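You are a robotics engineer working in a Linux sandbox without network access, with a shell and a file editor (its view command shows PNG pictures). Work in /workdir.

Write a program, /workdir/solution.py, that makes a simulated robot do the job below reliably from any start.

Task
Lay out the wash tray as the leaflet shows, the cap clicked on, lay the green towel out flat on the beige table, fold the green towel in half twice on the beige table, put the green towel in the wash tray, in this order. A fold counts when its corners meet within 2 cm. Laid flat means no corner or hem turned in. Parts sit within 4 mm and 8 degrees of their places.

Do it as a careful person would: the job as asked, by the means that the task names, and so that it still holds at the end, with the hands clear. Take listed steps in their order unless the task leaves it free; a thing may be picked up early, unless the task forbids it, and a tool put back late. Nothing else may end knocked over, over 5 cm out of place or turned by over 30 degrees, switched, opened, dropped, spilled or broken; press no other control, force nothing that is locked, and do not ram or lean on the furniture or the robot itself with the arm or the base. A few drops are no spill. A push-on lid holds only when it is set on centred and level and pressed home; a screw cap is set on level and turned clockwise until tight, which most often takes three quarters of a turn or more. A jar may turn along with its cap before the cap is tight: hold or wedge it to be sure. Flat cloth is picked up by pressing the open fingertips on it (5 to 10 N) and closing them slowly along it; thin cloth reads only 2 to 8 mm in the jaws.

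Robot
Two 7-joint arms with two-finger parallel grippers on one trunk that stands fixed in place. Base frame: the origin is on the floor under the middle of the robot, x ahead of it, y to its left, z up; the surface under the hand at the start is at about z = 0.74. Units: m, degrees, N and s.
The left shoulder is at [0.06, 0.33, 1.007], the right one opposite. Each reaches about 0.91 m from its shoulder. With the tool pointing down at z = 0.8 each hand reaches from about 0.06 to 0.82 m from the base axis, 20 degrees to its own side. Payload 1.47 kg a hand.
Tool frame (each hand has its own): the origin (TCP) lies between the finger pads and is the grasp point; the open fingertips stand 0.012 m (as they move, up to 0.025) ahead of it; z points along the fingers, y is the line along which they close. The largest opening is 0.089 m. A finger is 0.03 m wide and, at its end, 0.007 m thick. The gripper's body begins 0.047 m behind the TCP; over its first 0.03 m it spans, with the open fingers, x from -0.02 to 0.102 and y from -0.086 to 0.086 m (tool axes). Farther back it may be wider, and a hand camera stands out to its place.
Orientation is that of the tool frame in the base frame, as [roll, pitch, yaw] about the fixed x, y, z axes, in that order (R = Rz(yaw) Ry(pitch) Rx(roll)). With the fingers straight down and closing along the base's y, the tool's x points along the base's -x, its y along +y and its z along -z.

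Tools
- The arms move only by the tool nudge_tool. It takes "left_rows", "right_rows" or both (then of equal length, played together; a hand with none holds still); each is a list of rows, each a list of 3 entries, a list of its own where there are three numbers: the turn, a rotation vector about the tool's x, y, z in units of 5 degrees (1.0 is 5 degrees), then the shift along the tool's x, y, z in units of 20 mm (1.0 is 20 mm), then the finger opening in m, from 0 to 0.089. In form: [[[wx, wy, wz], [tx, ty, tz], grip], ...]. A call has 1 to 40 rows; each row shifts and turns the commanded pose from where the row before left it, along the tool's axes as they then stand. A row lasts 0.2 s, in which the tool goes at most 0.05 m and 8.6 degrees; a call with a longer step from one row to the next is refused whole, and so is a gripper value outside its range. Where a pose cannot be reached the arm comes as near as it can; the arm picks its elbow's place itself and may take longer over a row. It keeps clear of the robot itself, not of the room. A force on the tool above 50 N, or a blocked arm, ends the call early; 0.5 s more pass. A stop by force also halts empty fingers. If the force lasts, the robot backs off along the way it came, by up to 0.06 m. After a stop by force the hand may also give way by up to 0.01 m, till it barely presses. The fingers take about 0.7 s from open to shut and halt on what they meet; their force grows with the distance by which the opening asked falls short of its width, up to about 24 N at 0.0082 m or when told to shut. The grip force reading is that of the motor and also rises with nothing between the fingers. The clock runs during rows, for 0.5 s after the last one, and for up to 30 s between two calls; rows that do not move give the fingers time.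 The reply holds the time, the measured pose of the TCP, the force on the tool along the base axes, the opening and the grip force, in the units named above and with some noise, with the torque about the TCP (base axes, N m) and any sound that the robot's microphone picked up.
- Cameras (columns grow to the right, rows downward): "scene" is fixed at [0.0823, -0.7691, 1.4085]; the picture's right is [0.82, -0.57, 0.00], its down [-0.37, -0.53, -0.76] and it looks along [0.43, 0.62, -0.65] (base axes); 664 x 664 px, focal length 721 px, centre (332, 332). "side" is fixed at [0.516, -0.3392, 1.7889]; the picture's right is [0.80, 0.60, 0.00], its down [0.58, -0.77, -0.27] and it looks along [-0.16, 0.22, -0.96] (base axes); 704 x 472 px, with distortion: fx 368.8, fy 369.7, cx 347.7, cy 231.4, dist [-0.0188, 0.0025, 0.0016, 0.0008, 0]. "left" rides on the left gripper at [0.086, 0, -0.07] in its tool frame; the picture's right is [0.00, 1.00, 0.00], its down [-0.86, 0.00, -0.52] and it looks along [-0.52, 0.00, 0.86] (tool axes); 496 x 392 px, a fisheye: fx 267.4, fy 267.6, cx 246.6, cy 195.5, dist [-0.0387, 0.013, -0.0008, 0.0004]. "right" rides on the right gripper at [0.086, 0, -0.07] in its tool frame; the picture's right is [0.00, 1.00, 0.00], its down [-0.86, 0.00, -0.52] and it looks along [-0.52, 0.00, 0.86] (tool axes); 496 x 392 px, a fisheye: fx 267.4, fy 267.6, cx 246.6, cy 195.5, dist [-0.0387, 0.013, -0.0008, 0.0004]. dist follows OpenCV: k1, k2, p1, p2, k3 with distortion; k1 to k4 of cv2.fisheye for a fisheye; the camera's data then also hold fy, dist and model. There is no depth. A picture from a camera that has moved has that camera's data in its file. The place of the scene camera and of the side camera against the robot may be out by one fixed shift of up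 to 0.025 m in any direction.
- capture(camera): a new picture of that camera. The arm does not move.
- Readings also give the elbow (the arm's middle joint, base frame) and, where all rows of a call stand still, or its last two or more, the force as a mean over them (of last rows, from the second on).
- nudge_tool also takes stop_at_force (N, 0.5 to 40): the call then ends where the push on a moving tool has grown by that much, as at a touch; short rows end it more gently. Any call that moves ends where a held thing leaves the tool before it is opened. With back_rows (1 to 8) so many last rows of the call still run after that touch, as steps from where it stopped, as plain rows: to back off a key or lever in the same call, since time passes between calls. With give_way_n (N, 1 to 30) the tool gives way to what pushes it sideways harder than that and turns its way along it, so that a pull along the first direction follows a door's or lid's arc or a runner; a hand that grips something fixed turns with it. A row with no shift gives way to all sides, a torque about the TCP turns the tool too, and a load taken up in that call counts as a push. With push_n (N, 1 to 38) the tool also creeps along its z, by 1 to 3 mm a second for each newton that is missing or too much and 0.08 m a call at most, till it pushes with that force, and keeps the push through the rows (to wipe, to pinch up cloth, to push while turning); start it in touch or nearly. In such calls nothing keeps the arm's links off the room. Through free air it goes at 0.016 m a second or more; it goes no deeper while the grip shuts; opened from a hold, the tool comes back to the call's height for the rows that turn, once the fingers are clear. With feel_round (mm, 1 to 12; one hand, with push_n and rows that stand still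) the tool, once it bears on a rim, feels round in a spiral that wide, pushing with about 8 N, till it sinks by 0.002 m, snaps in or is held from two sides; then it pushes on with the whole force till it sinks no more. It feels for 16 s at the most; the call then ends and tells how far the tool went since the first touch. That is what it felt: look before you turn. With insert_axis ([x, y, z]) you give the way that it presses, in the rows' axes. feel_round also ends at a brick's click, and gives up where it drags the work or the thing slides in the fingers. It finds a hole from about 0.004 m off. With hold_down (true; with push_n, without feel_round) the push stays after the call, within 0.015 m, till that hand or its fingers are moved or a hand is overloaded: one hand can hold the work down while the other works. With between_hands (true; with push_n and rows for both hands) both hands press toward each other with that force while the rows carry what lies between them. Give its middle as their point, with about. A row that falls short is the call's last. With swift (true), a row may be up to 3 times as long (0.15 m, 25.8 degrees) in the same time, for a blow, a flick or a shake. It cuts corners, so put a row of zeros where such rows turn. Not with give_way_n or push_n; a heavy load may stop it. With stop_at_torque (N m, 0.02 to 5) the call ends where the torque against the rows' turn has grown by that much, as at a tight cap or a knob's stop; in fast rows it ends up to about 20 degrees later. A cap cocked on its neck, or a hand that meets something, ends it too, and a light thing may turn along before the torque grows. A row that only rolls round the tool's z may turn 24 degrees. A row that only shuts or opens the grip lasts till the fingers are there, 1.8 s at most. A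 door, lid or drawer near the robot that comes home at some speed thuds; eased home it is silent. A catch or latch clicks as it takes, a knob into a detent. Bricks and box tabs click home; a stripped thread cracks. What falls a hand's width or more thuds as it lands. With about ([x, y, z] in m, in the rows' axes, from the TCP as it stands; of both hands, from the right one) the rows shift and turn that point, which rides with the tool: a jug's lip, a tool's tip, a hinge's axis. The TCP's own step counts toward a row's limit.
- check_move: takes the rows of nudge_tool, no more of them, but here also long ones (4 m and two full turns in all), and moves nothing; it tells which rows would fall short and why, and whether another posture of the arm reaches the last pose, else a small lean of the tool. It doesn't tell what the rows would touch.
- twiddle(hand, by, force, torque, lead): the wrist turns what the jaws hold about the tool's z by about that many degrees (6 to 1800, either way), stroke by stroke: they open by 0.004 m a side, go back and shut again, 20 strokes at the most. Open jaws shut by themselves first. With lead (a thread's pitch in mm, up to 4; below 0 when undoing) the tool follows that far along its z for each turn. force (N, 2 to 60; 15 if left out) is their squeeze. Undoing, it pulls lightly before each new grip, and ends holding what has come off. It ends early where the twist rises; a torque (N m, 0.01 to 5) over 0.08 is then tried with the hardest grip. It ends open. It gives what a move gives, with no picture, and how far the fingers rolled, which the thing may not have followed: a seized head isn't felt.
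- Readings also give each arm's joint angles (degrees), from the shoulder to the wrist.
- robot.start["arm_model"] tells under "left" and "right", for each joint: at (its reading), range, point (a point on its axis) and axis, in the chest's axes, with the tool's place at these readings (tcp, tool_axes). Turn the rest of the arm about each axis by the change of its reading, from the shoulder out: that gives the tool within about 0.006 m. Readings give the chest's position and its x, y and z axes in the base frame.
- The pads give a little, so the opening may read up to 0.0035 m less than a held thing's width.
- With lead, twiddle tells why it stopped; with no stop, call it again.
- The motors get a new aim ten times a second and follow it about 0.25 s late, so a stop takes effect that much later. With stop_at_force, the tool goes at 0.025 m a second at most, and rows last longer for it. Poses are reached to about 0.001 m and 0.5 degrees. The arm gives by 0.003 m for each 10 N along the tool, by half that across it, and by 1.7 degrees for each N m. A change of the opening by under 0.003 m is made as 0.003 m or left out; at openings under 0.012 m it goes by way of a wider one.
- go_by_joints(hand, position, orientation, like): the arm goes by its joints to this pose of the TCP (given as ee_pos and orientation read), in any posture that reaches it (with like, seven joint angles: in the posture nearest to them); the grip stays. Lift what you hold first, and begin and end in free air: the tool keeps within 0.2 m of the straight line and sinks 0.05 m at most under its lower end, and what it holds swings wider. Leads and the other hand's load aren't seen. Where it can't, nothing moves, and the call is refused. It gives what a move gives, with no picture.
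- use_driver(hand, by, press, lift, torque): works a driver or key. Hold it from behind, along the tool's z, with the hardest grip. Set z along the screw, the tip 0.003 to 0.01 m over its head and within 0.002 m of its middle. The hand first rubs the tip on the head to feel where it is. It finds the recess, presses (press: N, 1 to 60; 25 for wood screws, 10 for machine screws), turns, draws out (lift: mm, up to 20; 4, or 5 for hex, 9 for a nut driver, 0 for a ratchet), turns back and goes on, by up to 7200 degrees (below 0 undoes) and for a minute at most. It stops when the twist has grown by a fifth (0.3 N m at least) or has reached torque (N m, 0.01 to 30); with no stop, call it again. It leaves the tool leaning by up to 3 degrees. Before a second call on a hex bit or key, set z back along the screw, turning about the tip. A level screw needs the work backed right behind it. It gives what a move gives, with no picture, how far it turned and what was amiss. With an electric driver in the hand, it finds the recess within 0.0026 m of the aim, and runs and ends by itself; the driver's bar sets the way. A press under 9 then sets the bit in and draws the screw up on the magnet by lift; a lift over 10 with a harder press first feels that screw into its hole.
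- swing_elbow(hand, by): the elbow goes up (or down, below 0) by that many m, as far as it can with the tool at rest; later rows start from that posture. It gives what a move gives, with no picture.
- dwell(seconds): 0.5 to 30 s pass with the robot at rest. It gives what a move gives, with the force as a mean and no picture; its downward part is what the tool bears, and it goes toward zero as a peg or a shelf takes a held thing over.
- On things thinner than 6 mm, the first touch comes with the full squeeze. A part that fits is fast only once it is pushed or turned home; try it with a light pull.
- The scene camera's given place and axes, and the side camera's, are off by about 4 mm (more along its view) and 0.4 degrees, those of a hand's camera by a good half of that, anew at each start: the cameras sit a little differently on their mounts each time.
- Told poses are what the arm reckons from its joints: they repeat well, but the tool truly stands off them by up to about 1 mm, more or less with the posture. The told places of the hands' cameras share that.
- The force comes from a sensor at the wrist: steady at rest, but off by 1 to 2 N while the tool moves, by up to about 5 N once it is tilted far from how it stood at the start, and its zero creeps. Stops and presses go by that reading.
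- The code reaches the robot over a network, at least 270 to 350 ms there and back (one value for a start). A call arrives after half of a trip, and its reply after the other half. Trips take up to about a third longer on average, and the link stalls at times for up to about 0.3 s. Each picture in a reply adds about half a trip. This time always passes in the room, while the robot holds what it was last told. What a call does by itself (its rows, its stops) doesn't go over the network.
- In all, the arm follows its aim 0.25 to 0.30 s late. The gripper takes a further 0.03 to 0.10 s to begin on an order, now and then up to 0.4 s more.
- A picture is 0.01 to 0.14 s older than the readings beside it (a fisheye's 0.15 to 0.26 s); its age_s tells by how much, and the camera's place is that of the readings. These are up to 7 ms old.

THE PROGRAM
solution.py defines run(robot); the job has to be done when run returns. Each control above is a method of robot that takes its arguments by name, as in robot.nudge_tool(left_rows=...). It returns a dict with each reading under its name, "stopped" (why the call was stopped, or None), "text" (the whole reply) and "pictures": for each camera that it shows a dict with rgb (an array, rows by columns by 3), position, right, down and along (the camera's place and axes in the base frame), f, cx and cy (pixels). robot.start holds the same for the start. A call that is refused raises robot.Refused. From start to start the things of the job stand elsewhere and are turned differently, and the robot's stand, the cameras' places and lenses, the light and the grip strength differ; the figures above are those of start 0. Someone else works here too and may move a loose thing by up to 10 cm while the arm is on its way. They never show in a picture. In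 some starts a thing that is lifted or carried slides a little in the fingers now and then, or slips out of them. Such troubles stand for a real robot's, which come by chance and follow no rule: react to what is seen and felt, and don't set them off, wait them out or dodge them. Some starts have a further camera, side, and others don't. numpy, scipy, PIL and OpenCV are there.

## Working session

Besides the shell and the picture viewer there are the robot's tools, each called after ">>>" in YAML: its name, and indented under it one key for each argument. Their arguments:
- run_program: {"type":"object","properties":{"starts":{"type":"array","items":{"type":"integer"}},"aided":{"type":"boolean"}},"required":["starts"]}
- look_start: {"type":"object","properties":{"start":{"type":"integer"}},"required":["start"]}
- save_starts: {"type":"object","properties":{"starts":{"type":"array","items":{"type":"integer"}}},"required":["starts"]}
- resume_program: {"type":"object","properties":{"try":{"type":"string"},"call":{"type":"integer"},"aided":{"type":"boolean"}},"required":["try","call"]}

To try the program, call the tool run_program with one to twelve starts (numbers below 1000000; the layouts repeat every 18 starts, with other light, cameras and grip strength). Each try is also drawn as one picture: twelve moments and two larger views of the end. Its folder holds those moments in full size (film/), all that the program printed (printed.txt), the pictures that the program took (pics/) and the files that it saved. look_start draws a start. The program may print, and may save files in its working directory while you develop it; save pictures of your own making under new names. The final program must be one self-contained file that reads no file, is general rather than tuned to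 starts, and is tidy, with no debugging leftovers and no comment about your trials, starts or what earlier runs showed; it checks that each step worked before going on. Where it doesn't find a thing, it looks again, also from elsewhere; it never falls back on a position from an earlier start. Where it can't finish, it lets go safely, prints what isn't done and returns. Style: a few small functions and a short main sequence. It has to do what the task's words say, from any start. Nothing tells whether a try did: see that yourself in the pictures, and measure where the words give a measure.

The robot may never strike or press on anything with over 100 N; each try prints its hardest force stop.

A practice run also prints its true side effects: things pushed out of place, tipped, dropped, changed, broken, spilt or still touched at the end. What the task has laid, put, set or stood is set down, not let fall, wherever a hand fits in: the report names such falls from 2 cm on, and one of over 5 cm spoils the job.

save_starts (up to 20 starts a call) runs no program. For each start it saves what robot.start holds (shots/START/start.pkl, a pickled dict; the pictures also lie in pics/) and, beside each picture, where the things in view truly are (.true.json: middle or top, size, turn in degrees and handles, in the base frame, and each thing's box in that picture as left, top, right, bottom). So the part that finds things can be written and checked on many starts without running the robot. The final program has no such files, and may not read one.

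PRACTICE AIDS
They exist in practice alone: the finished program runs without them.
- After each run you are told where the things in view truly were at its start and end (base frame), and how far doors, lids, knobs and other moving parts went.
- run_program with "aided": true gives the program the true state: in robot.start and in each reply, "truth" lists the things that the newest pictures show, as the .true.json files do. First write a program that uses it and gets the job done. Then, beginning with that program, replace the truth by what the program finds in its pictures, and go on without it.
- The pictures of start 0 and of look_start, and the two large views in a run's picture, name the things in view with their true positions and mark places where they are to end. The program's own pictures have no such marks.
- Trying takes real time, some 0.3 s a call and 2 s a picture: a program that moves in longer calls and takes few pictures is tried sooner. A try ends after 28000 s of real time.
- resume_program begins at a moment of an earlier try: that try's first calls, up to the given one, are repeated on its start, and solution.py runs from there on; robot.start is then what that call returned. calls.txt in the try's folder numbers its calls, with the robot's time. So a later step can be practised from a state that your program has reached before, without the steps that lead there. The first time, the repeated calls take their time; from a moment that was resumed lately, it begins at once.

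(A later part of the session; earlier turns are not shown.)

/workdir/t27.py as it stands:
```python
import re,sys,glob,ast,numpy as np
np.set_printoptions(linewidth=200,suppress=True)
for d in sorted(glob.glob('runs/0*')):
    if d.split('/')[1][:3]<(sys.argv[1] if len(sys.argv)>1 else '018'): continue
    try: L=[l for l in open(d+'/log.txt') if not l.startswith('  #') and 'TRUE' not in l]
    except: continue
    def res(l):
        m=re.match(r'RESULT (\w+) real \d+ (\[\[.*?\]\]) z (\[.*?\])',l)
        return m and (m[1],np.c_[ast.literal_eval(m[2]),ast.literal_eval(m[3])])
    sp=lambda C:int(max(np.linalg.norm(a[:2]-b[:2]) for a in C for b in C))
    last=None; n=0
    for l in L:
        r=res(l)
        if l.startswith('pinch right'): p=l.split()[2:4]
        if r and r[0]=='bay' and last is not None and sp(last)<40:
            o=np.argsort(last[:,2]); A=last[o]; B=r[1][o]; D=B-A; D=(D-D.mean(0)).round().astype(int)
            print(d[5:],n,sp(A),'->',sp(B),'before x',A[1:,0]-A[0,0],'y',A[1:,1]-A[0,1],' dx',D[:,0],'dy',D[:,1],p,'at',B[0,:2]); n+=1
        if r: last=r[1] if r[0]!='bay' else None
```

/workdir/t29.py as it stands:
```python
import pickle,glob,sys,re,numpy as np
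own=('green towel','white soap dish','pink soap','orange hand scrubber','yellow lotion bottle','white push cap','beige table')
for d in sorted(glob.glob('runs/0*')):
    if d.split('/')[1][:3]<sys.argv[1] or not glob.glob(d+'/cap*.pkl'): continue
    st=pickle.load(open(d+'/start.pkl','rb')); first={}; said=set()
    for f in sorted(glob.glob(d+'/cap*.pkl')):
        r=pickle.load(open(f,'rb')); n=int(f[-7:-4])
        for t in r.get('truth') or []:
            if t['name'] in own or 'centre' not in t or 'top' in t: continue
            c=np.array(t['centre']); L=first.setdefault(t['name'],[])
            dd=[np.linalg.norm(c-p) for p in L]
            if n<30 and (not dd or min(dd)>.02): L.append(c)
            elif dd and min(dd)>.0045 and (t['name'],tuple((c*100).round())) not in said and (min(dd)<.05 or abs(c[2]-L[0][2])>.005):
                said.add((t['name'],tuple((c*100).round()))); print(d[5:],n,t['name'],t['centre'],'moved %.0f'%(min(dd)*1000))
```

```bash
cd /workdir; python3 t27.py 038; python3 t29.py 038; python3 t26.py 038; grep -v "^  #.*capture" runs/038_start117/log.txt | cut -c1-210 | sed -E 's/ q\[[^]]*\]//' | sed -n '/lotion/,$p' | head -20; cat src/parts.py
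```

```text
038_start108 0 22 -> 18 before x [-15  -8  -1] y [ -5  -1 -22]  dx [ 1  1  1 -3] dy [-4  1  0  3] ['0.081', '0.0171'] at [-112  133]
038_start109 0 15 -> 19 before x [-6 -5 -9] y [ -6   3 -12]  dx [ 2  0  0 -2] dy [ 2  2 -4  0] ['0.081', '0.016'] at [-110  136]
038_start110 0 17 -> 13 before x [-2 -1 -1] y [ 1 10 -7]  dx [0 0 1 0] dy [ 3  2 -4  0] ['0.081', '0.016'] at [-121  132]
038_start111 0 17 -> 15 before x [ 7 13 14] y [ 4 12 -4]  dx [ 0  0  1 -1] dy [ 1  1 -5  3] ['0.081', '0.0163'] at [-118  129]
038_start112 0 21 -> 12 before x [9 1 2] y [20  0  6]  dx [0 0 0 0] dy [ 4 -8  4  2] ['0.081', '0.0167'] at [-112  128]
038_start113 0 29 -> 29 before x [-29 -20 -23] y [-1  7 -7]  dx [ 0  0  0 -1] dy [ 2  2 -4  0] ['0.081', '0.0184'] at [-95 134]
038_start114 0 14 -> 14 before x [ 3 11  3] y [-4  8 -2]  dx [ 0  2  2 -4] dy [ 2  4 -5  0] ['0.081', '0.0171'] at [-115  135]
038_start115 0 12 -> 9 before x [0 6 5] y [ -5   1 -11]  dx [-2  0  2  0] dy [-2  2 -2  2] ['0.081', '0.0163'] at [-113  135]
038_start116 0 15 -> 11 before x [-12  -7  -5] y [ -9  -2 -13]  dx [-1  0  3 -1] dy [-4  4 -2  2] ['0.081', '0.0151'] at [-107  136]
038_start122 0 24 -> 20 before x [2 7 0] y [-2 22  4]  dx [-1 -1  2  1] dy [ 1  0 -5  5] ['0.081', '0.0172'] at [-112  120]
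l 038_start115 c 4 th 4.6 grip [40 15] tail [0 15 21] bot [9 5] [8 4] arc [0 15 38] w [-43, -43, -43] end [-43 23 11] ERR [0 -4]
l 038_start110 c 7 th 4.7 grip [40 23] tail [1 17 7] bot [5 3] [3 3] arc [2 16 23] w [-34, -34, -34] end [-34 17 19] ERR [1 0]
l 038_start111 c 7 th 4.2 grip [38 21] tail [1 12 27] bot [5 0] [1 0] arc [1 12 44] w [-33, -33, -33] end [-33 27 8] ERR [7 3]
l 038_start122 c11 th 6.3 grip [39 22] tail [2 18 6] bot [8 3] [4 1] arc [3 18 23] w [-37, -37, -37] end [-37 17 17] ERR [3 -3]
l 038_start109 c12 th 6.7 grip [40 28] tail [2 16 6] bot [11 5] [6 3] arc [1 14 19] w [-45, -45, -45] end [-45 14 20] ERR [-3 -6]
l 038_start112 c12 th 6.1 grip [38 26] tail [0 20 4] bot [6 1] [1 -2] arc [0 18 18] w [-31, -31, -31] end [-31 14 27] ERR [9 -1]
l 038_start113 c12 th 6.4 grip [39 21] tail [3 25 9] bot [4 1] [-2 -1] arc [5 22 21] w [-55, -69, -69] end [-69 18 3] ERR [-28 -3]
l 038_start114 c12 th 4.8 grip [38 22] tail [0 21 6] bot [2 0] [-1 -2] arc [1 18 18] w [-38, -38, -38] end [-38 17 19] ERR [6 -3]
l 038_start116 c12 th 4.3 grip [40 27] tail [13 19 2] bot [16 9] [13 8] arc [17 14 13] w [16, 5, -14] end [-57 11 5] ERR [-12 -9]
l 038_start118 c12 th 4.4 grip [42 28] tail [15 18 3] bot [8 4] [6 3] arc [18 16 13] w [18, 17, 18] end [18 8 33] ERR [61 -10]
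l 038_start108 c21 th 4.9 grip [40 34] tail [15 23 3] bot [9 5] [4 4] arc [18 17 13] w [17, 7, -13] end [-54 15 3] ERR [-14 -5]
r 038_start108 c 0 th 4.3 grip [38 -20] tail [0 -4 23] bot [1 -1] [1 -2] arc [1 -5 38] w [-40, -40, -40] end [-40 -16 9] ERR [-4 14]
r 038_start109 c 0 th 4.4 grip [38 -20] tail [0 -9 22] bot [-1 -1] [-4 -1] arc [0 -10 37] w [-35, -35, -35] end [-35 -21 9] ERR [2 7]
r 038_start110 c 0 th 6.0 grip [37 -23] tail [-1 -21 8] bot [4 -2] [2 -2] arc [0 -22 23] w [-41, -41, -41] end [-41 -23 15] ERR [-1 6]
r 038_start111 c 0 th 7.2 grip [38 -29] tail [6 -24 16] bot [3 1] [3 1] arc [6 -26 32] w [-47, -47, -47] end [-47 -23 7] ERR [-4 9]
r 038_start112 c 0 th 4.7 grip [39 -21] tail [-1 -20 6] bot [6 -2] [5 -2] arc [2 -20 22] w [-41, -41, -41] end [-41 -22 13] ERR [2 8]
r 038_start113 c 0 th 4.8 grip [39 -24] tail [-2 -22 7] bot [2 1] [4 2] arc [-1 -22 23] w [-37, -37, -37] end [-37 -21 25] ERR [4 10]
r 038_start114 c 0 th 4.8 grip [39 -22] tail [-1 -21 7] bot [2 0] [2 0] arc [0 -20 22] w [-38, -38, -38] end [-38 -19 20] ERR [7 12]
r 038_start115 c 0 th 4.9 grip [38 -27] tail [-1 -25 9] bot [-2 5] [-2 5] arc [1 -24 25] w [-43, -43, -43] end [-43 -20 8] ERR [-3 7]
r 038_start116 c 0 th 4.0 grip [39 -20] tail [0 -9 21] bot [0 -1] [-2 0] arc [0 -8 36] w [-41, -41, -41] end [-41 -16 11] ERR [-3 13]
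r 038_start118 c 0 th 5.6 grip [37 -22] tail [0 -10 23] bot [3 -2] [3 -3] arc [0 -10 39] w [-49, -49, -49] end [-49 -12 3] ERR [-11 23]
r 038_start122 c 0 th 8.4 grip [38 -24] tail [3 -21 13] bot [3 -1] [2 -1] arc [4 -22 30] w [-40, -40, -40] end [-40 -22 16] ERR [3 3]
     TRUE yellow lotion bottle [0.66, 0.245, 0.793] -1.0 0
  #128 251.6 (3.4) nudge  l [0.6586, 0.2456, 0.8086] F[0.0, 0.18, 0.1] g49.9/27 
     TRUE yellow lotion bottle [0.659, 0.245, 0.793] -1.0 0
  #129 256.1 (10.8) nudge  l [0.5744, -0.0394, 0.8599] F[0.0, 0.5, -0.1] g37.5/0 STOP stopped in row 19 (left hand): the held thing left the tool; the commanded pose is now the meas
     TRUE yellow lotion bottle [0.549, -0.054, 0.777] -25.0 75
  #130 258.2 (4.4) nudge  l [0.5744, -0.0394, 0.8599] F[0.05, 0.25, -0.2] g61.7/0 
     TRUE yellow lotion bottle [0.553, -0.051, 0.765] -32.0 90
  #131 259.8 (2.2) nudge  l [0.5745, -0.0395, 0.9102] F[0.1, 0.3, -0.4] g61.7/0 
  #132 261.2 (2.1) nudge  l [0.5746, -0.0387, 1.0081] F[0.0, 0.2, -1.0] g61.7/0 
  #133 266.7 (7.1) go_by  l [0.4301, 0.0497, 1.09] F[0.3, 0.4, -0.3] g61.7/0 
  #134 268.2 (2.2) nudge  l [0.43, 0.0497, 1.0901] F[0.1, 0.3, -0.1] g88.3/0 
  #136 273.1 (6.5) go_by  l [0.6903, 0.22, 1.0903] F[-0.1, 0.2, 0.1] g88.3/0 
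  #138 278.2 (6.0) go_by  l [0.3596, 0.3997, 1.0998] F[0.3, 0.4, -0.5] g88.3/0 
  #140 280.7 (2.9) go_by  r [0.4302, -0.0493, 1.0898] F[-0.2, -0.3, 0.4] g88.7/0 
  #142 285.9 (5.8) go_by  r [0.6899, -0.1298, 1.0906] F[0.0, 0.4, 0.3] g88.7/0 
  #144 291.1 (5.7) go_by  r [0.3596, -0.3999, 1.0999] F[-0.9, 0.1, -0.2] g88.7/0 
spot bottle NOT FOUND [(array([ 0.5681, -0.0268,  0.    , 37.0732]), np.float64(0.28879310344827586)), (None, 0.0), (None, 0.0)]
spot cap [  0.6605   0.1481   0.     178.574 ] 0.83
  #146 294.2 (3.3) go_by  l [0.43, 0.0498, 1.0902] F[0.3, 0.4, 0.1] g88.3/0 
  #148 299.1 (5.7) go_by  l [0.6903, 0.2196, 1.0897] F[0.5, 0.1, -0.2] g88.3/0 
# ---------------------------------------------------------------- the parts of the wash tray

def label_signs(pose, view):
    """For each degree round the bottle, how surely a view shows its white label (above 0) or its yellow wall."""
    pose, normals = fit(BOTTLE, pose, [view], reaches=(0.004, 0.002))[0], np.c_[heading(np.arange(360)).T, np.zeros(360)]
    ring = at(pose[:2], pose[2]) + 0.025 * normals + np.linspace(0.04, 0.062, 5)[:, None, None] * UP
    distance, pixels = np.linalg.norm(view.place - ring, axis=-1), view.pixels(ring)
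    facing = np.clip(np.sum((view.place - ring) * normals, -1) / distance - 0.2, 0, 1) * sample(view.clear, pixels)
    return np.sum(facing ** 2 / distance * np.clip(4 * sample(view.tint[..., 1], pixels) + 1.4, -1, 1), 0)


def label_bearing(signs):
    score = ndimage.uniform_filter1d(signs, 161, mode="wrap")
    return bearing(heading(np.flatnonzero(score > score.max() - 1e-4 * np.ptp(score))).sum(1))


class Part:
    """A loose part: how high over its foot the fingertips take it, and where it was last seen."""

    def __init__(self, name, shape, tips):
        self.name, self.shape, self.tips = name, shape, tips
        self.pose, self.signs, self.barred = None, np.zeros(360), []

    def holds(self):
        """Ways to take it, upright ones first: the yaw against its own, the lean, and its width between the fingers."""
        shape = self.shape
        sides = [(yaw, shape.width) for yaw in range(0, 360, 20 if shape.round else 180)]
        sides += [(yaw, shape.length) for yaw in (90, 270) if not shape.round and shape.length < 0.08]
        return [(yaw, lean, width) for lean in (0, -15, 15, -30, 30, -42, -54) for yaw, width in sides]

    def grasp(self, pose, hold):
        yaw, lean, width = hold
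        axes = down(pose[3] + yaw, lean)
        pads = at(pose[:2], pose[2] + 0.006 + max(self.tips, 0.011 * bool(lean)))
        return pads + (0.006 - fingertip(width)) * axes[:, 2], axes

    def spot(self, views, wanted, heights=(0.0,)):
        """Takes its pose from the views, if they show it."""
        results = [] if self.pose is None else [fit(self.shape, self.pose, views)]
        for height in heights:
            if not any(agreement > 0.7 for _, agreement in results):
                results.append(find(self.shape, views, wanted, height))
        pose, agreement = max(results, key=lambda result: result[1])
        if agreement < (0.35 if self.pose is not None and np.linalg.norm(pose[:2] - self.pose[:2]) < 0.01 else 0.45):
            note("spot", self.name, "NOT FOUND", results)
            return False
        if self.shape is BOTTLE:
            stayed = self.pose is not None and np.linalg.norm(pose[:2] - self.pose[:2]) < 0.008
            self.signs = stayed * self.signs + sum(label_signs(pose, view) for view in views)
            pose[3] = label_bearing(self.signs)
        elif self.pose is not None:
            pose[3] = self.pose[3] + (0 if self.shape.round else wrap(pose[3] - self.pose[3], 180))
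        note("spot", self.name, pose, round(agreement, 2))
        self.pose = pose
        return True

    def off(self, goal):
        """How far it is from a pose: the shift in m, and the turn in degrees."""
        period = {BOTTLE: 360, CAP: 1e-6}.get(self.shape, 180)
        return np.linalg.norm(self.pose[:2] - goal[:2]), abs(wrap(self.pose[3] - goal[3], period))


class Layout:
    """Brings the parts to their places in the tray."""

    def __init__(self, bench):
        self.bench, self.placed = bench, []
        self.parts = [Part("soap dish", DISH, 0.010), Part("soap", SOAP, 0.014), Part("scrubber", SCRUBBER, 0.016),
                      Part("bottle", BOTTLE, 0.046), Part("cap", CAP, 0.005)]
        self.take_stock()

    def take_stock(self):
        """Finds the parts that are not yet placed in the bench's survey, and takes all parts out of its clutter."""
        bench = self.bench
        for part in self.parts:
            if part in self.placed or part.spot(bench.views, bench.may_lie, (0.0, BAY, DECK)):
                beside = cKDTree(posed(part.shape.solid, part.pose)[:, :2]).query(bench.clutter[:, :2])[0] < 0.022
                bench.clutter = bench.clutter[~beside]

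    def solids(self, *without):
        things = [posed(part.shape.solid, part.pose) for part in self.parts if part not in without and part.pose is not None]
        return np.vstack([self.bench.leaflet, *things])

    def tree(self, *without):
        return cKDTree(np.vstack([self.bench.clutter, self.solids(*without)]))

    def goal(self, part):
        dish, _, _, bottle, _ = self.parts
        if part.shape is SOAP:
            return dish.pose + [0, 0, 0.004, 0]
        if part.shape is CAP:
            return bottle.pose + [0, 0, 0.094, 0]
        y, height, yaw = {DISH: (0.085, 0.020, 90), SCRUBBER: (-0.008, 0.018, 0), BOTTLE: (-0.0905, 0.008, 180)}[part.shape]
        return np.r_[self.bench.in_tray(0.1055, y)[:2], height, yaw + self.bench.tray[3]]

    def carries(self, tree, hand, part, hold, goals):
        """Ways to carry the part to one of the goals, low ones first, each with the room that it leaves."""
        bench, (start, axes) = self.bench, part.grasp(part.pose, hold)
        load = (posed(part.shape.solid[::2], part.pose) - start) @ axes
        for height, goal, via in itertools.product((0.015, 0.05, 0.08, 0.12, 0.18), goals, ([], [(0.09, 0.2)], [(-0.02, 0.2)])):
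            end, turned = part.grasp(goal, hold)
            first, last = (place + UP * max(height - foot, 0.036 * (foot > 0)) for place, foot in ((start, part.pose[2]), (end, goal[2])))
            between = [bench.in_tray(*point, start[2] - TABLE - part.pose[2] + max(height, 0.05)) for point in via]
            poses = [(first, axes)] + bench.route(hand, (first, axes), between + [last], turned)
            free = room(tree, poses, hold[2], load)
            if free > 0 and bench.reaches(hand, [(end, turned), poses[0]] + poses[::-2]):
                yield free, goal, poses

    def free_spots(self, tree, hand, part):
        """Poses on the table where the right hand can take the part upright."""
        shoulder = self.bench.model[hand].shoulder[:2]
        spots = [self.bench.in_tray(x, y, 0.01) for y in (0.23, 0.29, 0.35, 0.41) for x in (0.14, 0.08, 0.2, 0.02, -0.04)]
        spots.sort(key=lambda spot: -round(min(tree.query(spot)[0], 0.085), 2))
        return [np.r_[spot[:2], 0, part.pose[3] + bearing(spot[:2] - shoulder) - bearing(part.pose[:2] - shoulder) + extra]
                for spot in spots if self.bench.reaches("right", [(spot + 0.15 * UP, down(180))]) for extra in (0, 50, -50)][:9]

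    def plans(self, tree, part, direct):
        """Ways to move the part, to its place if direct and else to a free spot, each with the room that it leaves."""
        bench = self.bench
        for hold, hand in itertools.product(part.holds(), ("right", "left")):
            if (hand, hold) in part.barred or direct and (hand == "left" or hold[1] or hold[2] > part.shape.width):
                continue
            place, axes = part.grasp(part.pose, hold)
            approach = [(place - back * axes[:, 2], axes) for back in (0, 0.03, 0.07, 0.11)]
            if not bench.reaches(hand, approach[::3]):
                continue
            free = room(tree, approach, min(hold[2] + 0.02, OPEN))
            if free < -0.02:
                continue
            turns = {BOTTLE: [0], CAP: range(0, 360, 90)}.get(part.shape, [0, 180])
            goals = [self.goal(part) + [0, 0, 0, yaw] for yaw in turns] if direct else self.free_spots(tree, hand, part)
            way = first_roomy(self.carries(tree, hand, part, hold, goals), 0.012)
            if way:
                yield min(free, way[0]), hand, hold, *way[1:]

    def best_plan(self, part, kinds=(True, False), absent=None):
        """The first roomy way to move the part, as if the absent one were not there."""
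        tree = self.tree(part, absent)
        return first_roomy((plan for direct in kinds for plan in self.plans(tree, part, direct)), 0.008) or (-1.0,)

    def plan(self, part):
        """The part to move next and how: this one, or else a loose one that is in its way."""
        best = self.best_plan(part)
        loose = [other for other in self.parts if other is not part and other not in self.placed and other.pose is not None]
        for other in sorted(loose, key=lambda other: other.off(part.pose)[0]) if best[0] < 0.003 else []:
            if self.best_plan(part, absent=other)[0] > best[0] + 0.003:
                aside = self.best_plan(other, [False])
                if aside[0] > best[0]:
                    part, best = other, aside
                    break
        note("plan", part.name, best[:4], best[0] > -1 and best[4][0][0])
        if best[0] < -0.008:
            raise Failed(f"the {part.name} is out of reach")
        return part, *best[1:]

    def approach(self, part, hand, hold):
        """Comes down to the part, looking at it on the way; False if it is not where it was."""
        bench, before = self.bench, part.pose
        bench.park(OTHER[hand])
        for back in (0.11, 0.05):
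            place, axes = part.grasp(part.pose, hold)
            if not bench.travel(hand, place - back * axes[:, 2], axes, OPEN):
                part.barred.append((hand, hold))
                return False
            if not part.spot([bench.look(hand)], lambda pose: np.linalg.norm(pose[:2] - before[:2]) < 0.16 and bench.may_lie(pose)
                             or np.linalg.norm(pose[:2] - before[:2]) < 0.03, [before[2]]):
                part.pose = None
                return False
            shift, twist = part.off(before)
            if shift > 0.012 or twist > 12:
                return False
        return True

    def pick(self, part, hand, hold):
        bench, (place, axes) = self.bench, part.grasp(part.pose, hold)
        bench.move(hand, place - 0.03 * axes[:, 2], axes, min(hold[2] + 0.02, OPEN), speed=0.1, least=2)
        bench.move(hand, place, axes, stop_at_force=5)
        if np.linalg.norm(bench.place(hand) - place) < 0.008:
            bench.move(hand, grip=hold[2] + 0.004, least=2)
            bench.move(hand, grip=hold[2] - 0.012, least=5)
            if abs(bench.gap(hand) - hold[2]) < 0.006:
                part.barred = []
                return True
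        part.barred.append((hand, hold))
        self.let_go(hand, hold[2])
        return False

    def let_go(self, hand, width):
        bench = self.bench
        bench.move(hand, grip=min(width + 0.012, OPEN), least=3)
        bench.move(hand, bench.place(hand) - 0.05 * bench.axes(hand)[:, 2], speed=0.12)

    def sag(self, part, hand, hold):
        """How far the camera shows the part to hang below its intended seat in the fingers."""
        bench = self.bench
        yaw = bearing([bench.axes(hand)[1, 1], -bench.axes(hand)[0, 1]]) - hold[0]
        meant = np.r_[bench.place(hand) - part.grasp(np.array([0, 0, 0, yaw]), hold)[0], yaw]
        seen, agreement = fit(part.shape, meant, [bench.look(hand)], [2], (0.008, 0.004, 0.002))
        note("inhand", meant, seen - meant, round(agreement, 2))
        return meant[2] - seen[2] if agreement > 0.2 else np.nan

    def set_down(self, part, hand, hold, goal, slide):
        """Lowers the part till it bears and works it in where it has met a rim; True if it is down."""
        bench, (place, axes) = self.bench, part.grasp(goal, hold)
        if goal[2] > 0:
            bench.move(hand, place + (0.028 + slide) * UP, axes, speed=0.1)
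        bench.move(hand, place - 0.008 * UP, axes, speed=0.015 if goal[2] > 0 else 0.025, stop_at_force=4)
        limit = place[2] + slide + (0.005 if part.shape is CAP else 0.003)
        for options in ({}, {"feel_round": 4}):
            if goal[2] > 0 and bench.place(hand)[2] > limit:
                bench.move(hand, least=10, push_n=8, **options)
        note("down", bench.place(hand) - place, slide)
        if goal[2] > 0 and part.shape is CAP:
            return bench.place(hand)[2] < limit + 0.002 and self.press_home(hand)
        return goal[2] == 0 or place[2] - 0.006 < bench.place(hand)[2] < limit + 0.001

    def press_home(self, hand):
        """Presses the cap harder and harder till it is heard to click."""
        for push in (10, 14, 18, 23, 29):
            if not self.bench.snapped:
                self.bench.move(hand, least=6, push_n=push)
        return self.bench.snapped

    def shift(self, part):
        """Makes one move: the part to its place if that can be done, else it or one in its way to a free spot."""
        bench = self.bench
        part, hand, hold, goal, poses = self.plan(part)
        if not self.approach(part, hand, hold) or not self.pick(part, hand, hold):
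            return
        sag, aim = self.sag(part, hand, hold) if goal[2] > 0 else np.nan, goal
        while True:
            bench.follow([{hand: (*pose, None)} for pose in poses], speed=0.15)
            part.pose, part.signs = goal, 0.1 * np.roll(part.signs, round(goal[3] - part.pose[3]))
            if abs(bench.gap(hand) - hold[2]) > 0.006:
                part.pose = None
                break
            slide = np.nan_to_num(self.sag(part, hand, hold) - sag) if goal[2] > 0 else 0.0
            if self.set_down(part, hand, hold, goal, np.clip(slide, 0, 0.012)):
                break
            tree = self.tree(part)
            way = first_roomy(self.carries(tree, hand, part, hold, self.free_spots(tree, hand, part)), 0.012)
            if not way:
                break
            _, goal, poses = way
        self.let_go(hand, hold[2])
        if goal is not aim:
            self.inspect(aim)

    def inspect(self, place):
        """Looks at a place in the tray from two sides, and measures the tray and the parts in it anew."""
        bench, views = self.bench, []
        for yaw in (-55, 55):
            if bench.travel("right", at(place[:2] - 0.07 * heading(yaw), 0.16), down(yaw), OPEN):
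                views.append(bench.look("right"))
        tray, agreement = fit(TRAY, bench.tray, views)
        note("tray", tray, agreement)
        bench.tray = tray if agreement > 0.3 else bench.tray
        for part in self.placed:
            if np.linalg.norm(part.pose[:2] - place[:2]) < 0.02:
                part.spot(views, None, ())
        return views

    def seated(self, part):
        """Tells from a close look whether the part sits in its place."""
        if part.off(self.goal(part))[0] > 0.02:
            return False
        views = self.inspect(self.goal(part))
        if not part.spot(views, None, ()):
            part.pose = None
            return False
        shift, twist = part.off(self.goal(part))
        rise = fit(part.shape, part.pose, views, (0, 1, 2, 3))[0][2] - self.goal(part)[2]
        note("seated", part.name, shift, twist, rise)
        return shift < 0.003 and twist < 4.5 and rise < 0.003

    def put(self, part):
        self.bench.snapped = False
        for _ in range(12):
            if part.pose is None:
                self.bench.survey()
                self.take_stock()
            elif self.bench.snapped if part.shape is CAP else self.seated(part):
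                return self.placed.append(part)
            elif part.pose is not None:
                self.shift(part)
        raise Failed(f"the {part.name} is not in its place")


def first_roomy(options, enough):
    """The first option whose room is enough, else the roomiest."""
    best = None
    for option in options:
        if option[0] >= enough:
            return option
        best = option if best is None or option[0] > best[0] else best
    return best
```

```bash
cd /workdir && grep -v "^  #.*capture" runs/038_start117/log.txt | cut -c1-260 | sed -E 's/ q\[[^]]*\]//' | awk '/#11[0-9] /,/#131 /' | head -60; grep -v "^  #" runs/038_start117/log.txt | cut -c1-200 | head -80; cat runs/038_start117/printed.txt | tail -5
```

```text
  #110 212.5 (3.8) nudge  r [0.4998, -0.3981, 1.0092] F[-0.5, 0.2, -0.4] g44.0/0 
  #111 215.8 (4.1) go_by  r [0.4607, -0.3405, 1.0094] F[-0.1, 0.2, 0.0] g44.0/0 
  #112 217.4 (1.9) nudge  r [0.4601, -0.3413, 0.9] F[-0.7, 0.2, 0.0] g88.7/0 
  #114 219.4 (2.2) nudge  r [0.46, -0.3414, 1.0102] F[-0.6, 0.1, -0.2] g88.7/0 
  #115 225.0 (7.3) go_by  r [0.4607, -0.4562, 1.0099] F[-0.4, 0.5, 0.1] g88.7/0 
  #116 226.5 (3.1) nudge  r [0.4604, -0.4551, 0.9015] F[-0.2, 0.4, 0.8] g88.7/0 
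tray [ 0.3951 -0.3894  0.     -0.2049] 0.9302325581395349
spot scrubber [ 0.5025 -0.3986  0.018   0.6717] 0.85
seated scrubber 0.002088790306430465 0.8765800062675027 -0.0001339928920498154
plan bottle (np.float64(0.014068400188269839), 'left', (0, 0, 0.05), array([   0.5359,   -0.1599,    0.    , -160.9503])) [0.6599 0.2418 0.8586]
  #118 229.0 (2.8) nudge  r [0.4598, -0.4549, 1.0088] F[-0.3, 0.4, -0.3] g88.7/0 
  #119 235.3 (8.0) go_by  r [0.36, -0.4002, 1.1006] F[-0.6, 0.3, 0.1] g88.7/0 
  #120 240.8 (6.8) go_by  l [0.6599, 0.2417, 1.0104] F[0.1, 0.3, 0.0] g88.7/0 
  #121 242.1 (2.7) nudge  l [0.6601, 0.2422, 0.9186] F[0.6, -0.1, -0.3] g88.7/0 
spot bottle [   0.6582    0.2468    0.     -123.5   ] 0.68
  #123 244.2 (2.8) nudge  l [0.6577, 0.2463, 0.8576] F[0.2, 0.4, -0.2] g88.7/0 
spot bottle [   0.6585    0.246     0.     -123.5   ] 0.52
  #125 246.0 (1.9) nudge  l [0.6586, 0.2462, 0.8391] F[0.1, 0.2, -0.1] g70.1/0 
  #126 248.1 (3.3) nudge {'stop_at_force': 5} l [0.6587, 0.246, 0.8085] F[0.0, 0.3, -0.1] g70.1/0 
  #127 249.7 (2.4) nudge  l [0.6586, 0.2456, 0.8084] F[-0.01, 0.23, -0.08] g53.9/0 
     TRUE yellow lotion bottle [0.66, 0.245, 0.793] -1.0 0
  #128 251.6 (3.4) nudge  l [0.6586, 0.2456, 0.8086] F[0.0, 0.18, 0.1] g49.9/27 
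     TRUE yellow lotion bottle [0.659, 0.245, 0.793] -1.0 0
  #129 256.1 (10.8) nudge  l [0.5744, -0.0394, 0.8599] F[0.0, 0.5, -0.1] g37.5/0 STOP stopped in row 19 (left hand): the held thing left the tool; the commanded pose is now the measured one
     TRUE yellow lotion bottle [0.549, -0.054, 0.777] -25.0 75
  #130 258.2 (4.4) nudge  l [0.5744, -0.0394, 0.8599] F[0.05, 0.25, -0.2] g61.7/0 
     TRUE yellow lotion bottle [0.553, -0.051, 0.765] -32.0 90
  #131 259.8 (2.2) nudge  l [0.5745, -0.0395, 0.9102] F[0.1, 0.3, -0.4] g61.7/0 
3 {'attempts': 3, 'cycles': 0, 'limit': 3400}
     TRUE towel [[0.367, 0.01, 0.743], [0.303, -0.077, 0.751], [0.331, 0.104, 0.743], [0.48, -0.028, 0.743]] 0.821 0.24 
leaflet [ 0.35  0.05  0.   -4.  ] 64.35123
tray [ 0.3948 -0.3896  0.      0.0037] [ 1.8724 -0.4652 -5.5318 -0.2483 -1.9107  1.7255]
spot soap dish [ 0.7037 -0.0026  0.     44.4912] 0.88
spot soap [  0.5672  -0.0924   0.     158.3033] 0.96
spot scrubber [ 0.5596  0.0337  0.     32.0541] 0.68
spot bottle [   0.6599    0.2418    0.     -123.5   ] 0.56
spot cap [  0.6602   0.1486   0.     178.574 ] 0.85
plan soap dish (np.float64(0.024016930574212596), 'right', (180, -15, 0.058), array([ 0.4747, -0.1596,  0.    , 39.8623])) [ 0.7009 -0.0054  0.8217]
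spot soap dish [ 0.7042 -0.0039  0.     45.4984] 0.98
spot soap dish [ 0.7042 -0.0041  0.     45.4414] 1.0
     TRUE white soap dish [0.475, -0.158, 0.8] -140.0 0
     TRUE white soap dish [0.475, -0.159, 0.749] -140.0 0
down [-0.0001 -0.     -0.0001] 0.0
plan soap dish (np.float64(0.01848063615779525), 'right', (0, 0, 0.058), array([ 0.5003, -0.3045,  0.02  , 90.0037])) [ 0.4747 -0.1596  0.7862]
spot soap dish [ 0.474  -0.1596  0.     40.2706] 0.95
spot soap dish [ 0.4748 -0.1595  0.     40.1544] 1.0
inhand [ 0.4751 -0.1594 -0.0001 39.8998] [0.     0.     0.0011 0.    ] 0.79
     TRUE white soap dish [0.501, -0.305, 0.806] -90.0 0
     TRUE white soap dish [0.502, -0.304, 0.805] -90.0 0
inhand [ 0.5008 -0.3052  0.0566 90.2   ] [0.     0.     0.0006 0.    ] 0.8
     TRUE white soap dish [0.501, -0.304, 0.797] -90.0 0
     TRUE white soap dish [0.501, -0.305, 0.774] -90.0 0
     TRUE wash tray [0.396, -0.39, 0.754] -90.0 0
     TRUE white soap dish [0.502, -0.305, 0.769] -90.0 0
down [ 0.0006 -0.0003 -0.0001] 0.00046913976820573983
tray [ 0.3949 -0.3896  0.     -0.2766] 1.0
spot soap dish [ 0.5011 -0.3048  0.02   90.118 ] 1.0
seated soap dish 0.0003899169339095079 0.3945455773578317 -5.094279116734865e-05
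plan soap (np.float64(0.01601019920177041), 'right', (0, 0, 0.044), array([ 0.5011, -0.3048,  0.024 , 90.118 ])) [ 0.5672 -0.0924  0.7924]
spot soap [  0.5674  -0.0929   0.     158.937 ] 1.0
spot soap [  0.5675  -0.093    0.     158.9056] 1.0
inhand [  0.5675  -0.093    0.0005 159.3   ] [ 0.      0.     -0.0012  0.    ] 0.78
     TRUE pink soap [0.502, -0.304, 0.812] -90.0 0
inhand [ 0.5009 -0.3041  0.059  90.    ] [ 0.      0.     -0.0008  0.    ] 0.79
     TRUE pink soap [0.502, -0.305, 0.806] -90.0 0
     TRUE pink soap [0.502, -0.305, 0.777] -90.0 0
down [ 0.0003 -0.0003  0.0004] 0.0
tray [ 0.3952 -0.39    0.     -0.1999] 1.0
spot soap dish [ 0.5012 -0.3052  0.02   89.894 ] 0.44
spot soap [ 0.502  -0.3045  0.024  89.8958] 1.0
seated soap 0.0011457668410863148 0.001792490233711419 -0.00010708803126972463
plan scrubber (np.float64(0.03001170486650098), 'right', (180, 0, 0.032), array([ 0.5007, -0.3983,  0.018 , -0.1999])) [0.5596 0.0337 0.8606]
spot scrubber [ 0.5586  0.0289  0.     32.0704] 0.88
spot scrubber [ 0.559   0.0291  0.     32.1279] 0.71
     TRUE orange hand scrubber [0.56, 0.031, 0.755] 123.0 0
inhand [   0.5588    0.0291    0.0008 -327.901 ] [ 0.      0.     -0.0029  0.    ] 0.58
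     TRUE orange hand scrubber [0.503, -0.399, 0.833] 90.0 1
     TRUE orange hand scrubber [0.503, -0.398, 0.833] 90.0 1
inhand [   0.5011   -0.3988    0.0784 -359.999 ] [ 0.     0.    -0.003  0.   ] 0.66
     TRUE orange hand scrubber [0.503, -0.398, 0.8] 90.0 0
     TRUE orange hand scrubber [0.503, -0.398, 0.779] 90.0 0
     TRUE orange hand scrubber [0.503, -0.398, 0.773] 90.0 0
down [ 0.0004 -0.0002  0.0008] 0.00013767454836967688
tray [ 0.3951 -0.3894  0.     -0.2049] 0.9302325581395349
spot scrubber [ 0.5025 -0.3986  0.018   0.6717] 0.85
seated scrubber 0.002088790306430465 0.8765800062675027 -0.0001339928920498154
plan bottle (np.float64(0.014068400188269839), 'left', (0, 0, 0.05), array([   0.5359,   -0.1599,    0.    , -160.9503])) [0.6599 0.2418 0.8586]
spot bottle [   0.6582    0.2468    0.     -123.5   ] 0.68
spot bottle [   0.6585    0.246     0.     -123.5   ] 0.52
     TRUE yellow lotion bottle [0.66, 0.245, 0.793] -1.0 0
     TRUE yellow lotion bottle [0.659, 0.245, 0.793] -1.0 0
     TRUE yellow lotion bottle [0.549, -0.054, 0.777] -25.0 75
     TRUE yellow lotion bottle [0.553, -0.051, 0.765] -32.0 90
spot bottle NOT FOUND [(array([ 0.5681, -0.0268,  0.    , 37.0732]), np.float64(0.28879310344827586)), (None, 0.0), (None, 0.0)]
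spot cap [  0.6605   0.1481   0.     178.574 ] 0.83
spot bottle NOT FOUND [(array([ 0.5681, -0.0266,  0.    , 37.5009]), np.float64(0.2851063829787234)), (None, 0.0), (None, 0.0)]
spot cap [  0.6599   0.1493   0.     178.574 ] 0.89
spot bottle NOT FOUND [(array([ 0.5684, -0.0269,  0.    , 37.726 ]), np.float64(0.2826086956521739)), (None, 0.0), (None, 0.0)]
spot cap [  0.6605   0.1486   0.     178.574 ] 0.87
spot bottle NOT FOUND [(array([ 0.568 , -0.0265,  0.    , 40.3833]), np.float64(0.29094827586206895)), (None, 0.0), (None, 0.0)]
spot cap [  0.6603   0.1485   0.     178.574 ] 0.88
spot bottle NOT FOUND [(array([ 0.5675, -0.0266,  0.    , 37.519 ]), np.float64(0.297008547008547)), (None, 0.0), (None, 0.0)]
spot cap [  0.6606   0.1486   0.     178.574 ] 0.83
spot bottle NOT FOUND [(array([ 0.5677, -0.0272,  0.    , 37.5007]), np.float64(0.29764453961456105)), (None, 0.0), (None, 0.0)]
spot cap [  0.6598   0.149    0.     178.574 ] 0.87
spot bottle NOT FOUND [(array([ 0.5681, -0.0268,  0.    , 50.8686]), np.float64(0.29094827586206895)), (None, 0.0), (None, 0.0)]
spot cap [  0.6605   0.1483   0.     178.574 ] 0.85
spot bottle NOT FOUND [(array([ 0.568 , -0.0275,  0.    , 51.1034]), np.float64(0.29193899782135074)), (None, 0.0), (None, 0.0)]
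```

```bash
cd /workdir && grep -h "left the tool" runs/*/log.txt | cut -c1-200 | head -40; grep -l "left the tool" runs/*/log.txt | wc -l; ls runs | wc -l; cat src/shapes.py
```

```text
  #110 183.9 nudge  r [0.5147, -0.0707, 0.8534] F[0.0, 0.3, 0.0] g19.9/0 q[28, 18, 1, 113, -1, 48, 39] STOP stopped in row 4 (right hand): the held thing left the tool; the commanded pose is now the m
  #61 109.7 nudge  r [0.4679, -0.1345, 0.8313] F[0.2, -0.3, 0.1] g32.0/0 q[24, 8, 1, 130, 0, 40, 121] STOP stopped in row 5 (right hand): the held thing left the tool; the commanded pose is now the me
  #114 219.6 nudge  r [0.5434, 0.0039, 0.8532] F[-0.2, -0.1, -0.4] g20.1/0 q[36, 28, -2, 97, 1, 53, 9] STOP stopped in row 10 (right hand): the held thing left the tool; the commanded pose is now the 
  #284 615.8 nudge {'push_n': 30, 'feel_round': 4} r [0.6115, -0.3333, 0.8634] F[-0.47, 0.38, 9.25] g24.9/11 q[-17, 22, 19, 106, -9, 52, -117] STOP the right tool went since the first touch: [-0.0008,
  #204 383.1 (4.0) nudge  l [0.6512, 0.0726, 0.7937] F[0.0, 0.5, 0.3] g22.4/0 q[20, 45, 3, 80, -3, 54, -160] STOP stopped in row 7 (left hand): the held thing left the tool; the commanded pose is now 
  #62 126.0 (3.4) nudge  r [0.5856, -0.1887, 0.8269] F[0.2, 0.0, 0.0] g32.0/0 q[15, 23, 0, 109, 0, 46, 111] STOP stopped in row 10 (right hand): the held thing left the tool; the commanded pose is now
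  #198 409.7 (4.2) nudge  r [0.6806, -0.1027, 0.7889] F[0.0, -0.5, -0.2] g21.6/0 q[24, 41, -3, 92, -11, 34, 44] STOP stopped in row 9 (right hand): the held thing left the tool; the commanded pose is 
  #307 651.2 (4.2) nudge  r [0.3982, 0.1894, 0.8759] F[0.2, 0.1, -0.2] g20.4/0 q[54, 33, 3, 85, -2, 60, -8] STOP stopped in row 3 (right hand): the held thing left the tool; the commanded pose is now 
  #62 132.3 (2.1) nudge  l [0.6536, 0.2243, 0.8619] F[0.0, 0.0, 0.4] g62.0/0 q[8, 45, 0, 66, 3, 82, 13] STOP stopped in row 4 (left hand): the held thing left the tool; the commanded pose is now the m
  #37 74.4 (1.9) nudge  r [0.6515, -0.038, 0.8221] F[0.1, 0.3, -0.2] g46.0/0 q[24, 36, 1, 94, 6, 34, -23] STOP stopped in row 5 (right hand): the held thing left the tool; the commanded pose is now th
  #65 136.6 (2.3) nudge  r [0.6563, -0.0597, 0.8214] F[0.1, -0.1, -0.2] g45.6/0 q[23, 44, 1, 76, -1, 58, 153] STOP stopped in row 5 (right hand): the held thing left the tool; the commanded pose is no
  #55 125.0 (8.6) nudge  l [0.5152, 0.0743, 0.8503] F[0.1, -0.4, 0.6] g0.0/23 q[27, 17, 2, 114, 0, 47, -67] r [0.3725, 0.025, 0.8529] F[-0.2, -0.2, 0.2] g8.3/28 q[44, 9, 4, 125, -1, 45, -18] STOP stop
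  #140 341.5 (8.0) nudge  l [0.5291, 0.2349, 0.8039] F[0.7, -0.4, -0.8] g0.0/11 q[12, 16, 0, 125, 0, 38, -89] r [0.4339, -0.086, 0.7926] F[-0.5, 0.2, -0.3] g8.9/28 q[31, 12, 1, 133, 0, 33, -45] STOP s
  #46 104.8 (7.1) nudge  l [0.4973, 0.0124, 0.8418] F[0.1, -0.1, -0.1] g0.0/12 q[34, 21, 2, 110, -1, 48, -14] r [0.3602, -0.0538, 0.8449] F[-0.2, 0.0, 0.2] g8.4/9 q[38, 0, 3, 139, 0, 40, -36] STOP sto
  #67 162.4 (6.7) nudge  l [0.3797, 0.0536, 0.8637] F[0.1, 0.1, -0.2] g3.8/27 q[39, 0, 1, 135, 0, 45, 33] r [0.5285, -0.221, 0.8657] F[-0.1, 0.0, -0.5] g0.0/19 q[11, 9, 1, 123, 0, 47, -81] STOP stoppe
  #89 237.8 (6.1) nudge  l [0.3277, 0.1807, 0.8582] F[0.3, 0.2, 0.4] g0.0/15 q[27, -22, 1, 158, 1, 44, 50] r [0.446, 0.0715, 0.8604] F[-0.2, 0.1, -0.5] g8.0/10 q[45, 22, 1, 105, 0, 51, -18] STOP stopp
  #61 137.4 (13.5) nudge  l [0.4238, -0.0022, 1.0225] F[-0.2, 0.3, 0.4] g0.0/21 q[45, 2, -3, 104, 0, 72, 0] r [0.3749, -0.1523, 1.0252] F[-0.1, 0.7, -0.2] g7.1/11 q[35, -23, -4, 129, -2, 72, -94] STOP
  #83 221.3 (7.5) nudge  l [0.2937, -0.0867, 0.8422] F[0.1, 0.0, -0.3] g0.0/17 q[41, 12, 20, 124, -5, 43, 117] STOP stopped in row 3 (left hand): the held thing left the tool; the commanded pose is no
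  #56 129.1 (13.7) nudge  l [0.5071, -0.1249, 1.0135] F[-0.5, 0.0, 0.1] g0.0/2 q[47, 35, -4, 60, 3, 83, 37] STOP stopped in row 11 (left hand): the held thing left the tool; the commanded pose is now 
  #102 271.6 (10.3) nudge {'stop_at_force': 2.5} l [0.3156, 0.1988, 1.0586] F[0.4, -0.5, -0.4] g5.9/19 q[31, -31, 2, 129, -8, 89, -55] r [0.3148, -0.227, 1.0581] F[0.0, 0.5, -0.1] g0.8/0 q[25, -40, -2
  #38 80.2 (8.1) nudge  l [0.7453, 0.4689, 0.7933] F[-0.2, -0.3, 0.6] g20.3/0 q[-13, 59, 4, 55, -4, 65, -149] STOP stopped in row 16 (left hand): the held thing left the tool; the commanded pose is no
  #30 60.9 (5.3) nudge  r [0.5011, -0.3054, 0.8078] F[-0.3, 0.2, -0.4] g45.8/0 q[3, 10, 0, 134, 0, 36, -87] STOP stopped in row 9 (right hand): the held thing left the tool; the commanded pose is now 
  #393 948.7 (11.5) nudge  l [0.3564, 0.1795, 0.8705] F[1.5, -0.8, 0.9] g52.1/0 q[34, -13, 0, 147, -13, 53, -47] r [0.3726, -0.2084, 0.8663] F[0.0, 0.5, -0.4] g50.7/0 q[23, -17, -2, 152, 0, 44, -68] S
  #416 1001.0 (8.2) nudge  l [0.5451, 0.1774, 0.8511] F[1.0, -0.6, 0.6] g45.6/0 q[26, 18, -5, 112, -12, 54, -60] r [0.511, -0.2126, 0.8365] F[0.3, 0.7, -0.3] g39.2/0 q[23, 10, -9, 127, 2, 41, -89] STO
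  #168 376.6 (4.6) nudge  r [0.551, -0.2211, 0.8124] F[1.0, -0.5, -0.1] g20.7/0 q[11, 18, 1, 120, 0, 40, 13] STOP stopped in row 7 (right hand): the held thing left the tool; the commanded pose is now
  #77 165.8 (3.6) nudge  r [0.4214, -0.1169, 0.8178] F[-0.1, -0.1, 0.0] g33.6/0 q[23, 5, 6, 138, 0, 36, 144] STOP stopped in row 5 (right hand): the held thing left the tool; the commanded pose is now
  #332 799.0 (8.1) nudge {'push_n': 7} r [0.3217, 0.0738, 0.7635] F[-1.15, -1.39, 8.71] g46.8/0 q[56, 21, 0, 126, 0, 31, -15] STOP stopped in row 3 (right hand): the held thing left the tool; the comm
  #336 808.1 (12.2) nudge {'push_n': 7} r [0.3263, 0.0885, 0.7652] F[-1.1, -0.97, 8.42] g25.6/0 q[56, 23, 1, 122, -1, 33, -14] STOP stopped in row 6 (right hand): the held thing left the tool; the com
  #35 71.7 (5.2) nudge  r [0.6081, -0.0696, 0.8211] F[0.5, -1.1, -0.5] g44.7/0 q[21, 28, 3, 109, 7, 29, -25] STOP stopped in row 7 (right hand): the held thing left the tool; the commanded pose is now
  #363 854.9 (16.1) nudge  l [0.4071, -0.1129, 1.0809] F[0.1, 0.2, 0.0] g0.0/23 q[35, 5, 13, 96, 9, 65, 22] STOP stopped in row 18 (left hand): the held thing left the tool; the commanded pose is now 
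  #61 114.5 (3.6) nudge  r [0.5627, 0.1091, 0.8282] F[-0.4, 0.6, 0.1] g31.5/0 q[42, 47, -2, 70, 1, 62, -137] STOP stopped in row 5 (right hand): the held thing left the tool; the commanded pose is now
  #128 250.1 (6.7) nudge  r [0.547, -0.1294, 0.8599] F[-1.2, 0.0, -0.1] g20.0/0 q[32, 18, -10, 112, 4, 49, -87] STOP stopped in row 13 (right hand): the held thing left the tool; the commanded pose is
  #87 167.7 (2.8) nudge  l [0.6288, -0.0154, 0.795] F[-0.2, -0.2, -0.1] g19.6/0 q[29, 49, 3, 71, -3, 58, -132] STOP stopped in row 7 (left hand): the held thing left the tool; the commanded pose is no
  #91 186.7 (2.0) nudge  r [0.5608, -0.2305, 0.8153] F[-0.4, 0.0, 0.1] g31.7/0 q[4, 19, 7, 118, -3, 41, 73] STOP stopped in row 5 (right hand): the held thing left the tool; the commanded pose is now 
  #170 342.0 (4.5) nudge  r [0.628, -0.2439, 0.8883] F[-0.5, 0.2, 0.2] g38.5/0 q[13, 24, -5, 98, 2, 57, -78] STOP stopped in row 9 (right hand): the held thing left the tool; the commanded pose is now
  #318 671.3 (8.6) nudge {'stop_at_force': 5} l [0.4618, 0.209, 0.7847] F[-0.3, 0.2, -0.7] g52.6/0 q[15, 10, 1, 139, 0, 31, -30] STOP stopped in row 1 (left hand): the held thing left the tool; the co
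  #62 131.7 (3.5) nudge  l [0.6409, 0.1895, 0.8913] F[0.1, 0.3, -0.5] g61.7/0 q[11, 42, 1, 66, 2, 85, 13] STOP stopped in row 7 (left hand): the held thing left the tool; the commanded pose is now the
  #224 470.2 (10.8) nudge  l [0.6089, -0.012, 0.7858] F[0.0, 0.2, 0.1] g21.7/0 q[25, 46, 8, 79, -7, 53, -81] STOP stopped in row 22 (left hand): the held thing left the tool; the commanded pose is now
  #62 117.0 (3.0) nudge  r [0.5087, -0.1509, 0.8168] F[0.5, 0.1, 0.3] g31.9/0 q[18, 15, 3, 124, -2, 40, -39] STOP stopped in row 7 (right hand): the held thing left the tool; the commanded pose is now
  #179 361.9 (5.3) nudge  l [0.5473, -0.0501, 0.8086] F[0.5, 0.1, 0.0] g20.8/0 q[31, 38, 7, 89, -6, 52, 20] STOP stopped in row 15 (left hand): the held thing left the tool; the commanded pose is now 
43
146
TRAY = Shape("wood", 0.306, 0.290, 0.0005, [(0, 0), (0.028, 0)])
DISH = Shape("white grey", 0.090, 0.058, 0.006, [(0, 0.003), (0.0175, 0)])
SOAP = Shape("pink", 0.074, 0.044, 0.008, [(0, 0.007), (0.002, 0.002), (0.007, 0), (0.019, 0), (0.024, 0.002), (0.026, 0.007)])
SCRUBBER = Shape("orange", 0.076, 0.032, 0.005, [(0.014, 0.002), (0.017, 0), (0.026, 0), (0.030, 0.003)])
BOTTLE = Shape("yellow", 0.050, 0.050, 0.025, [(0, 0.002), (0.003, 0), (0.074, 0), (0.106, 0.012)])
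CAP = Shape("white grey", 0.033, 0.033, 0.0165, [(0.003, 0), (0.0225, 0), (0.0245, 0.002)])
```

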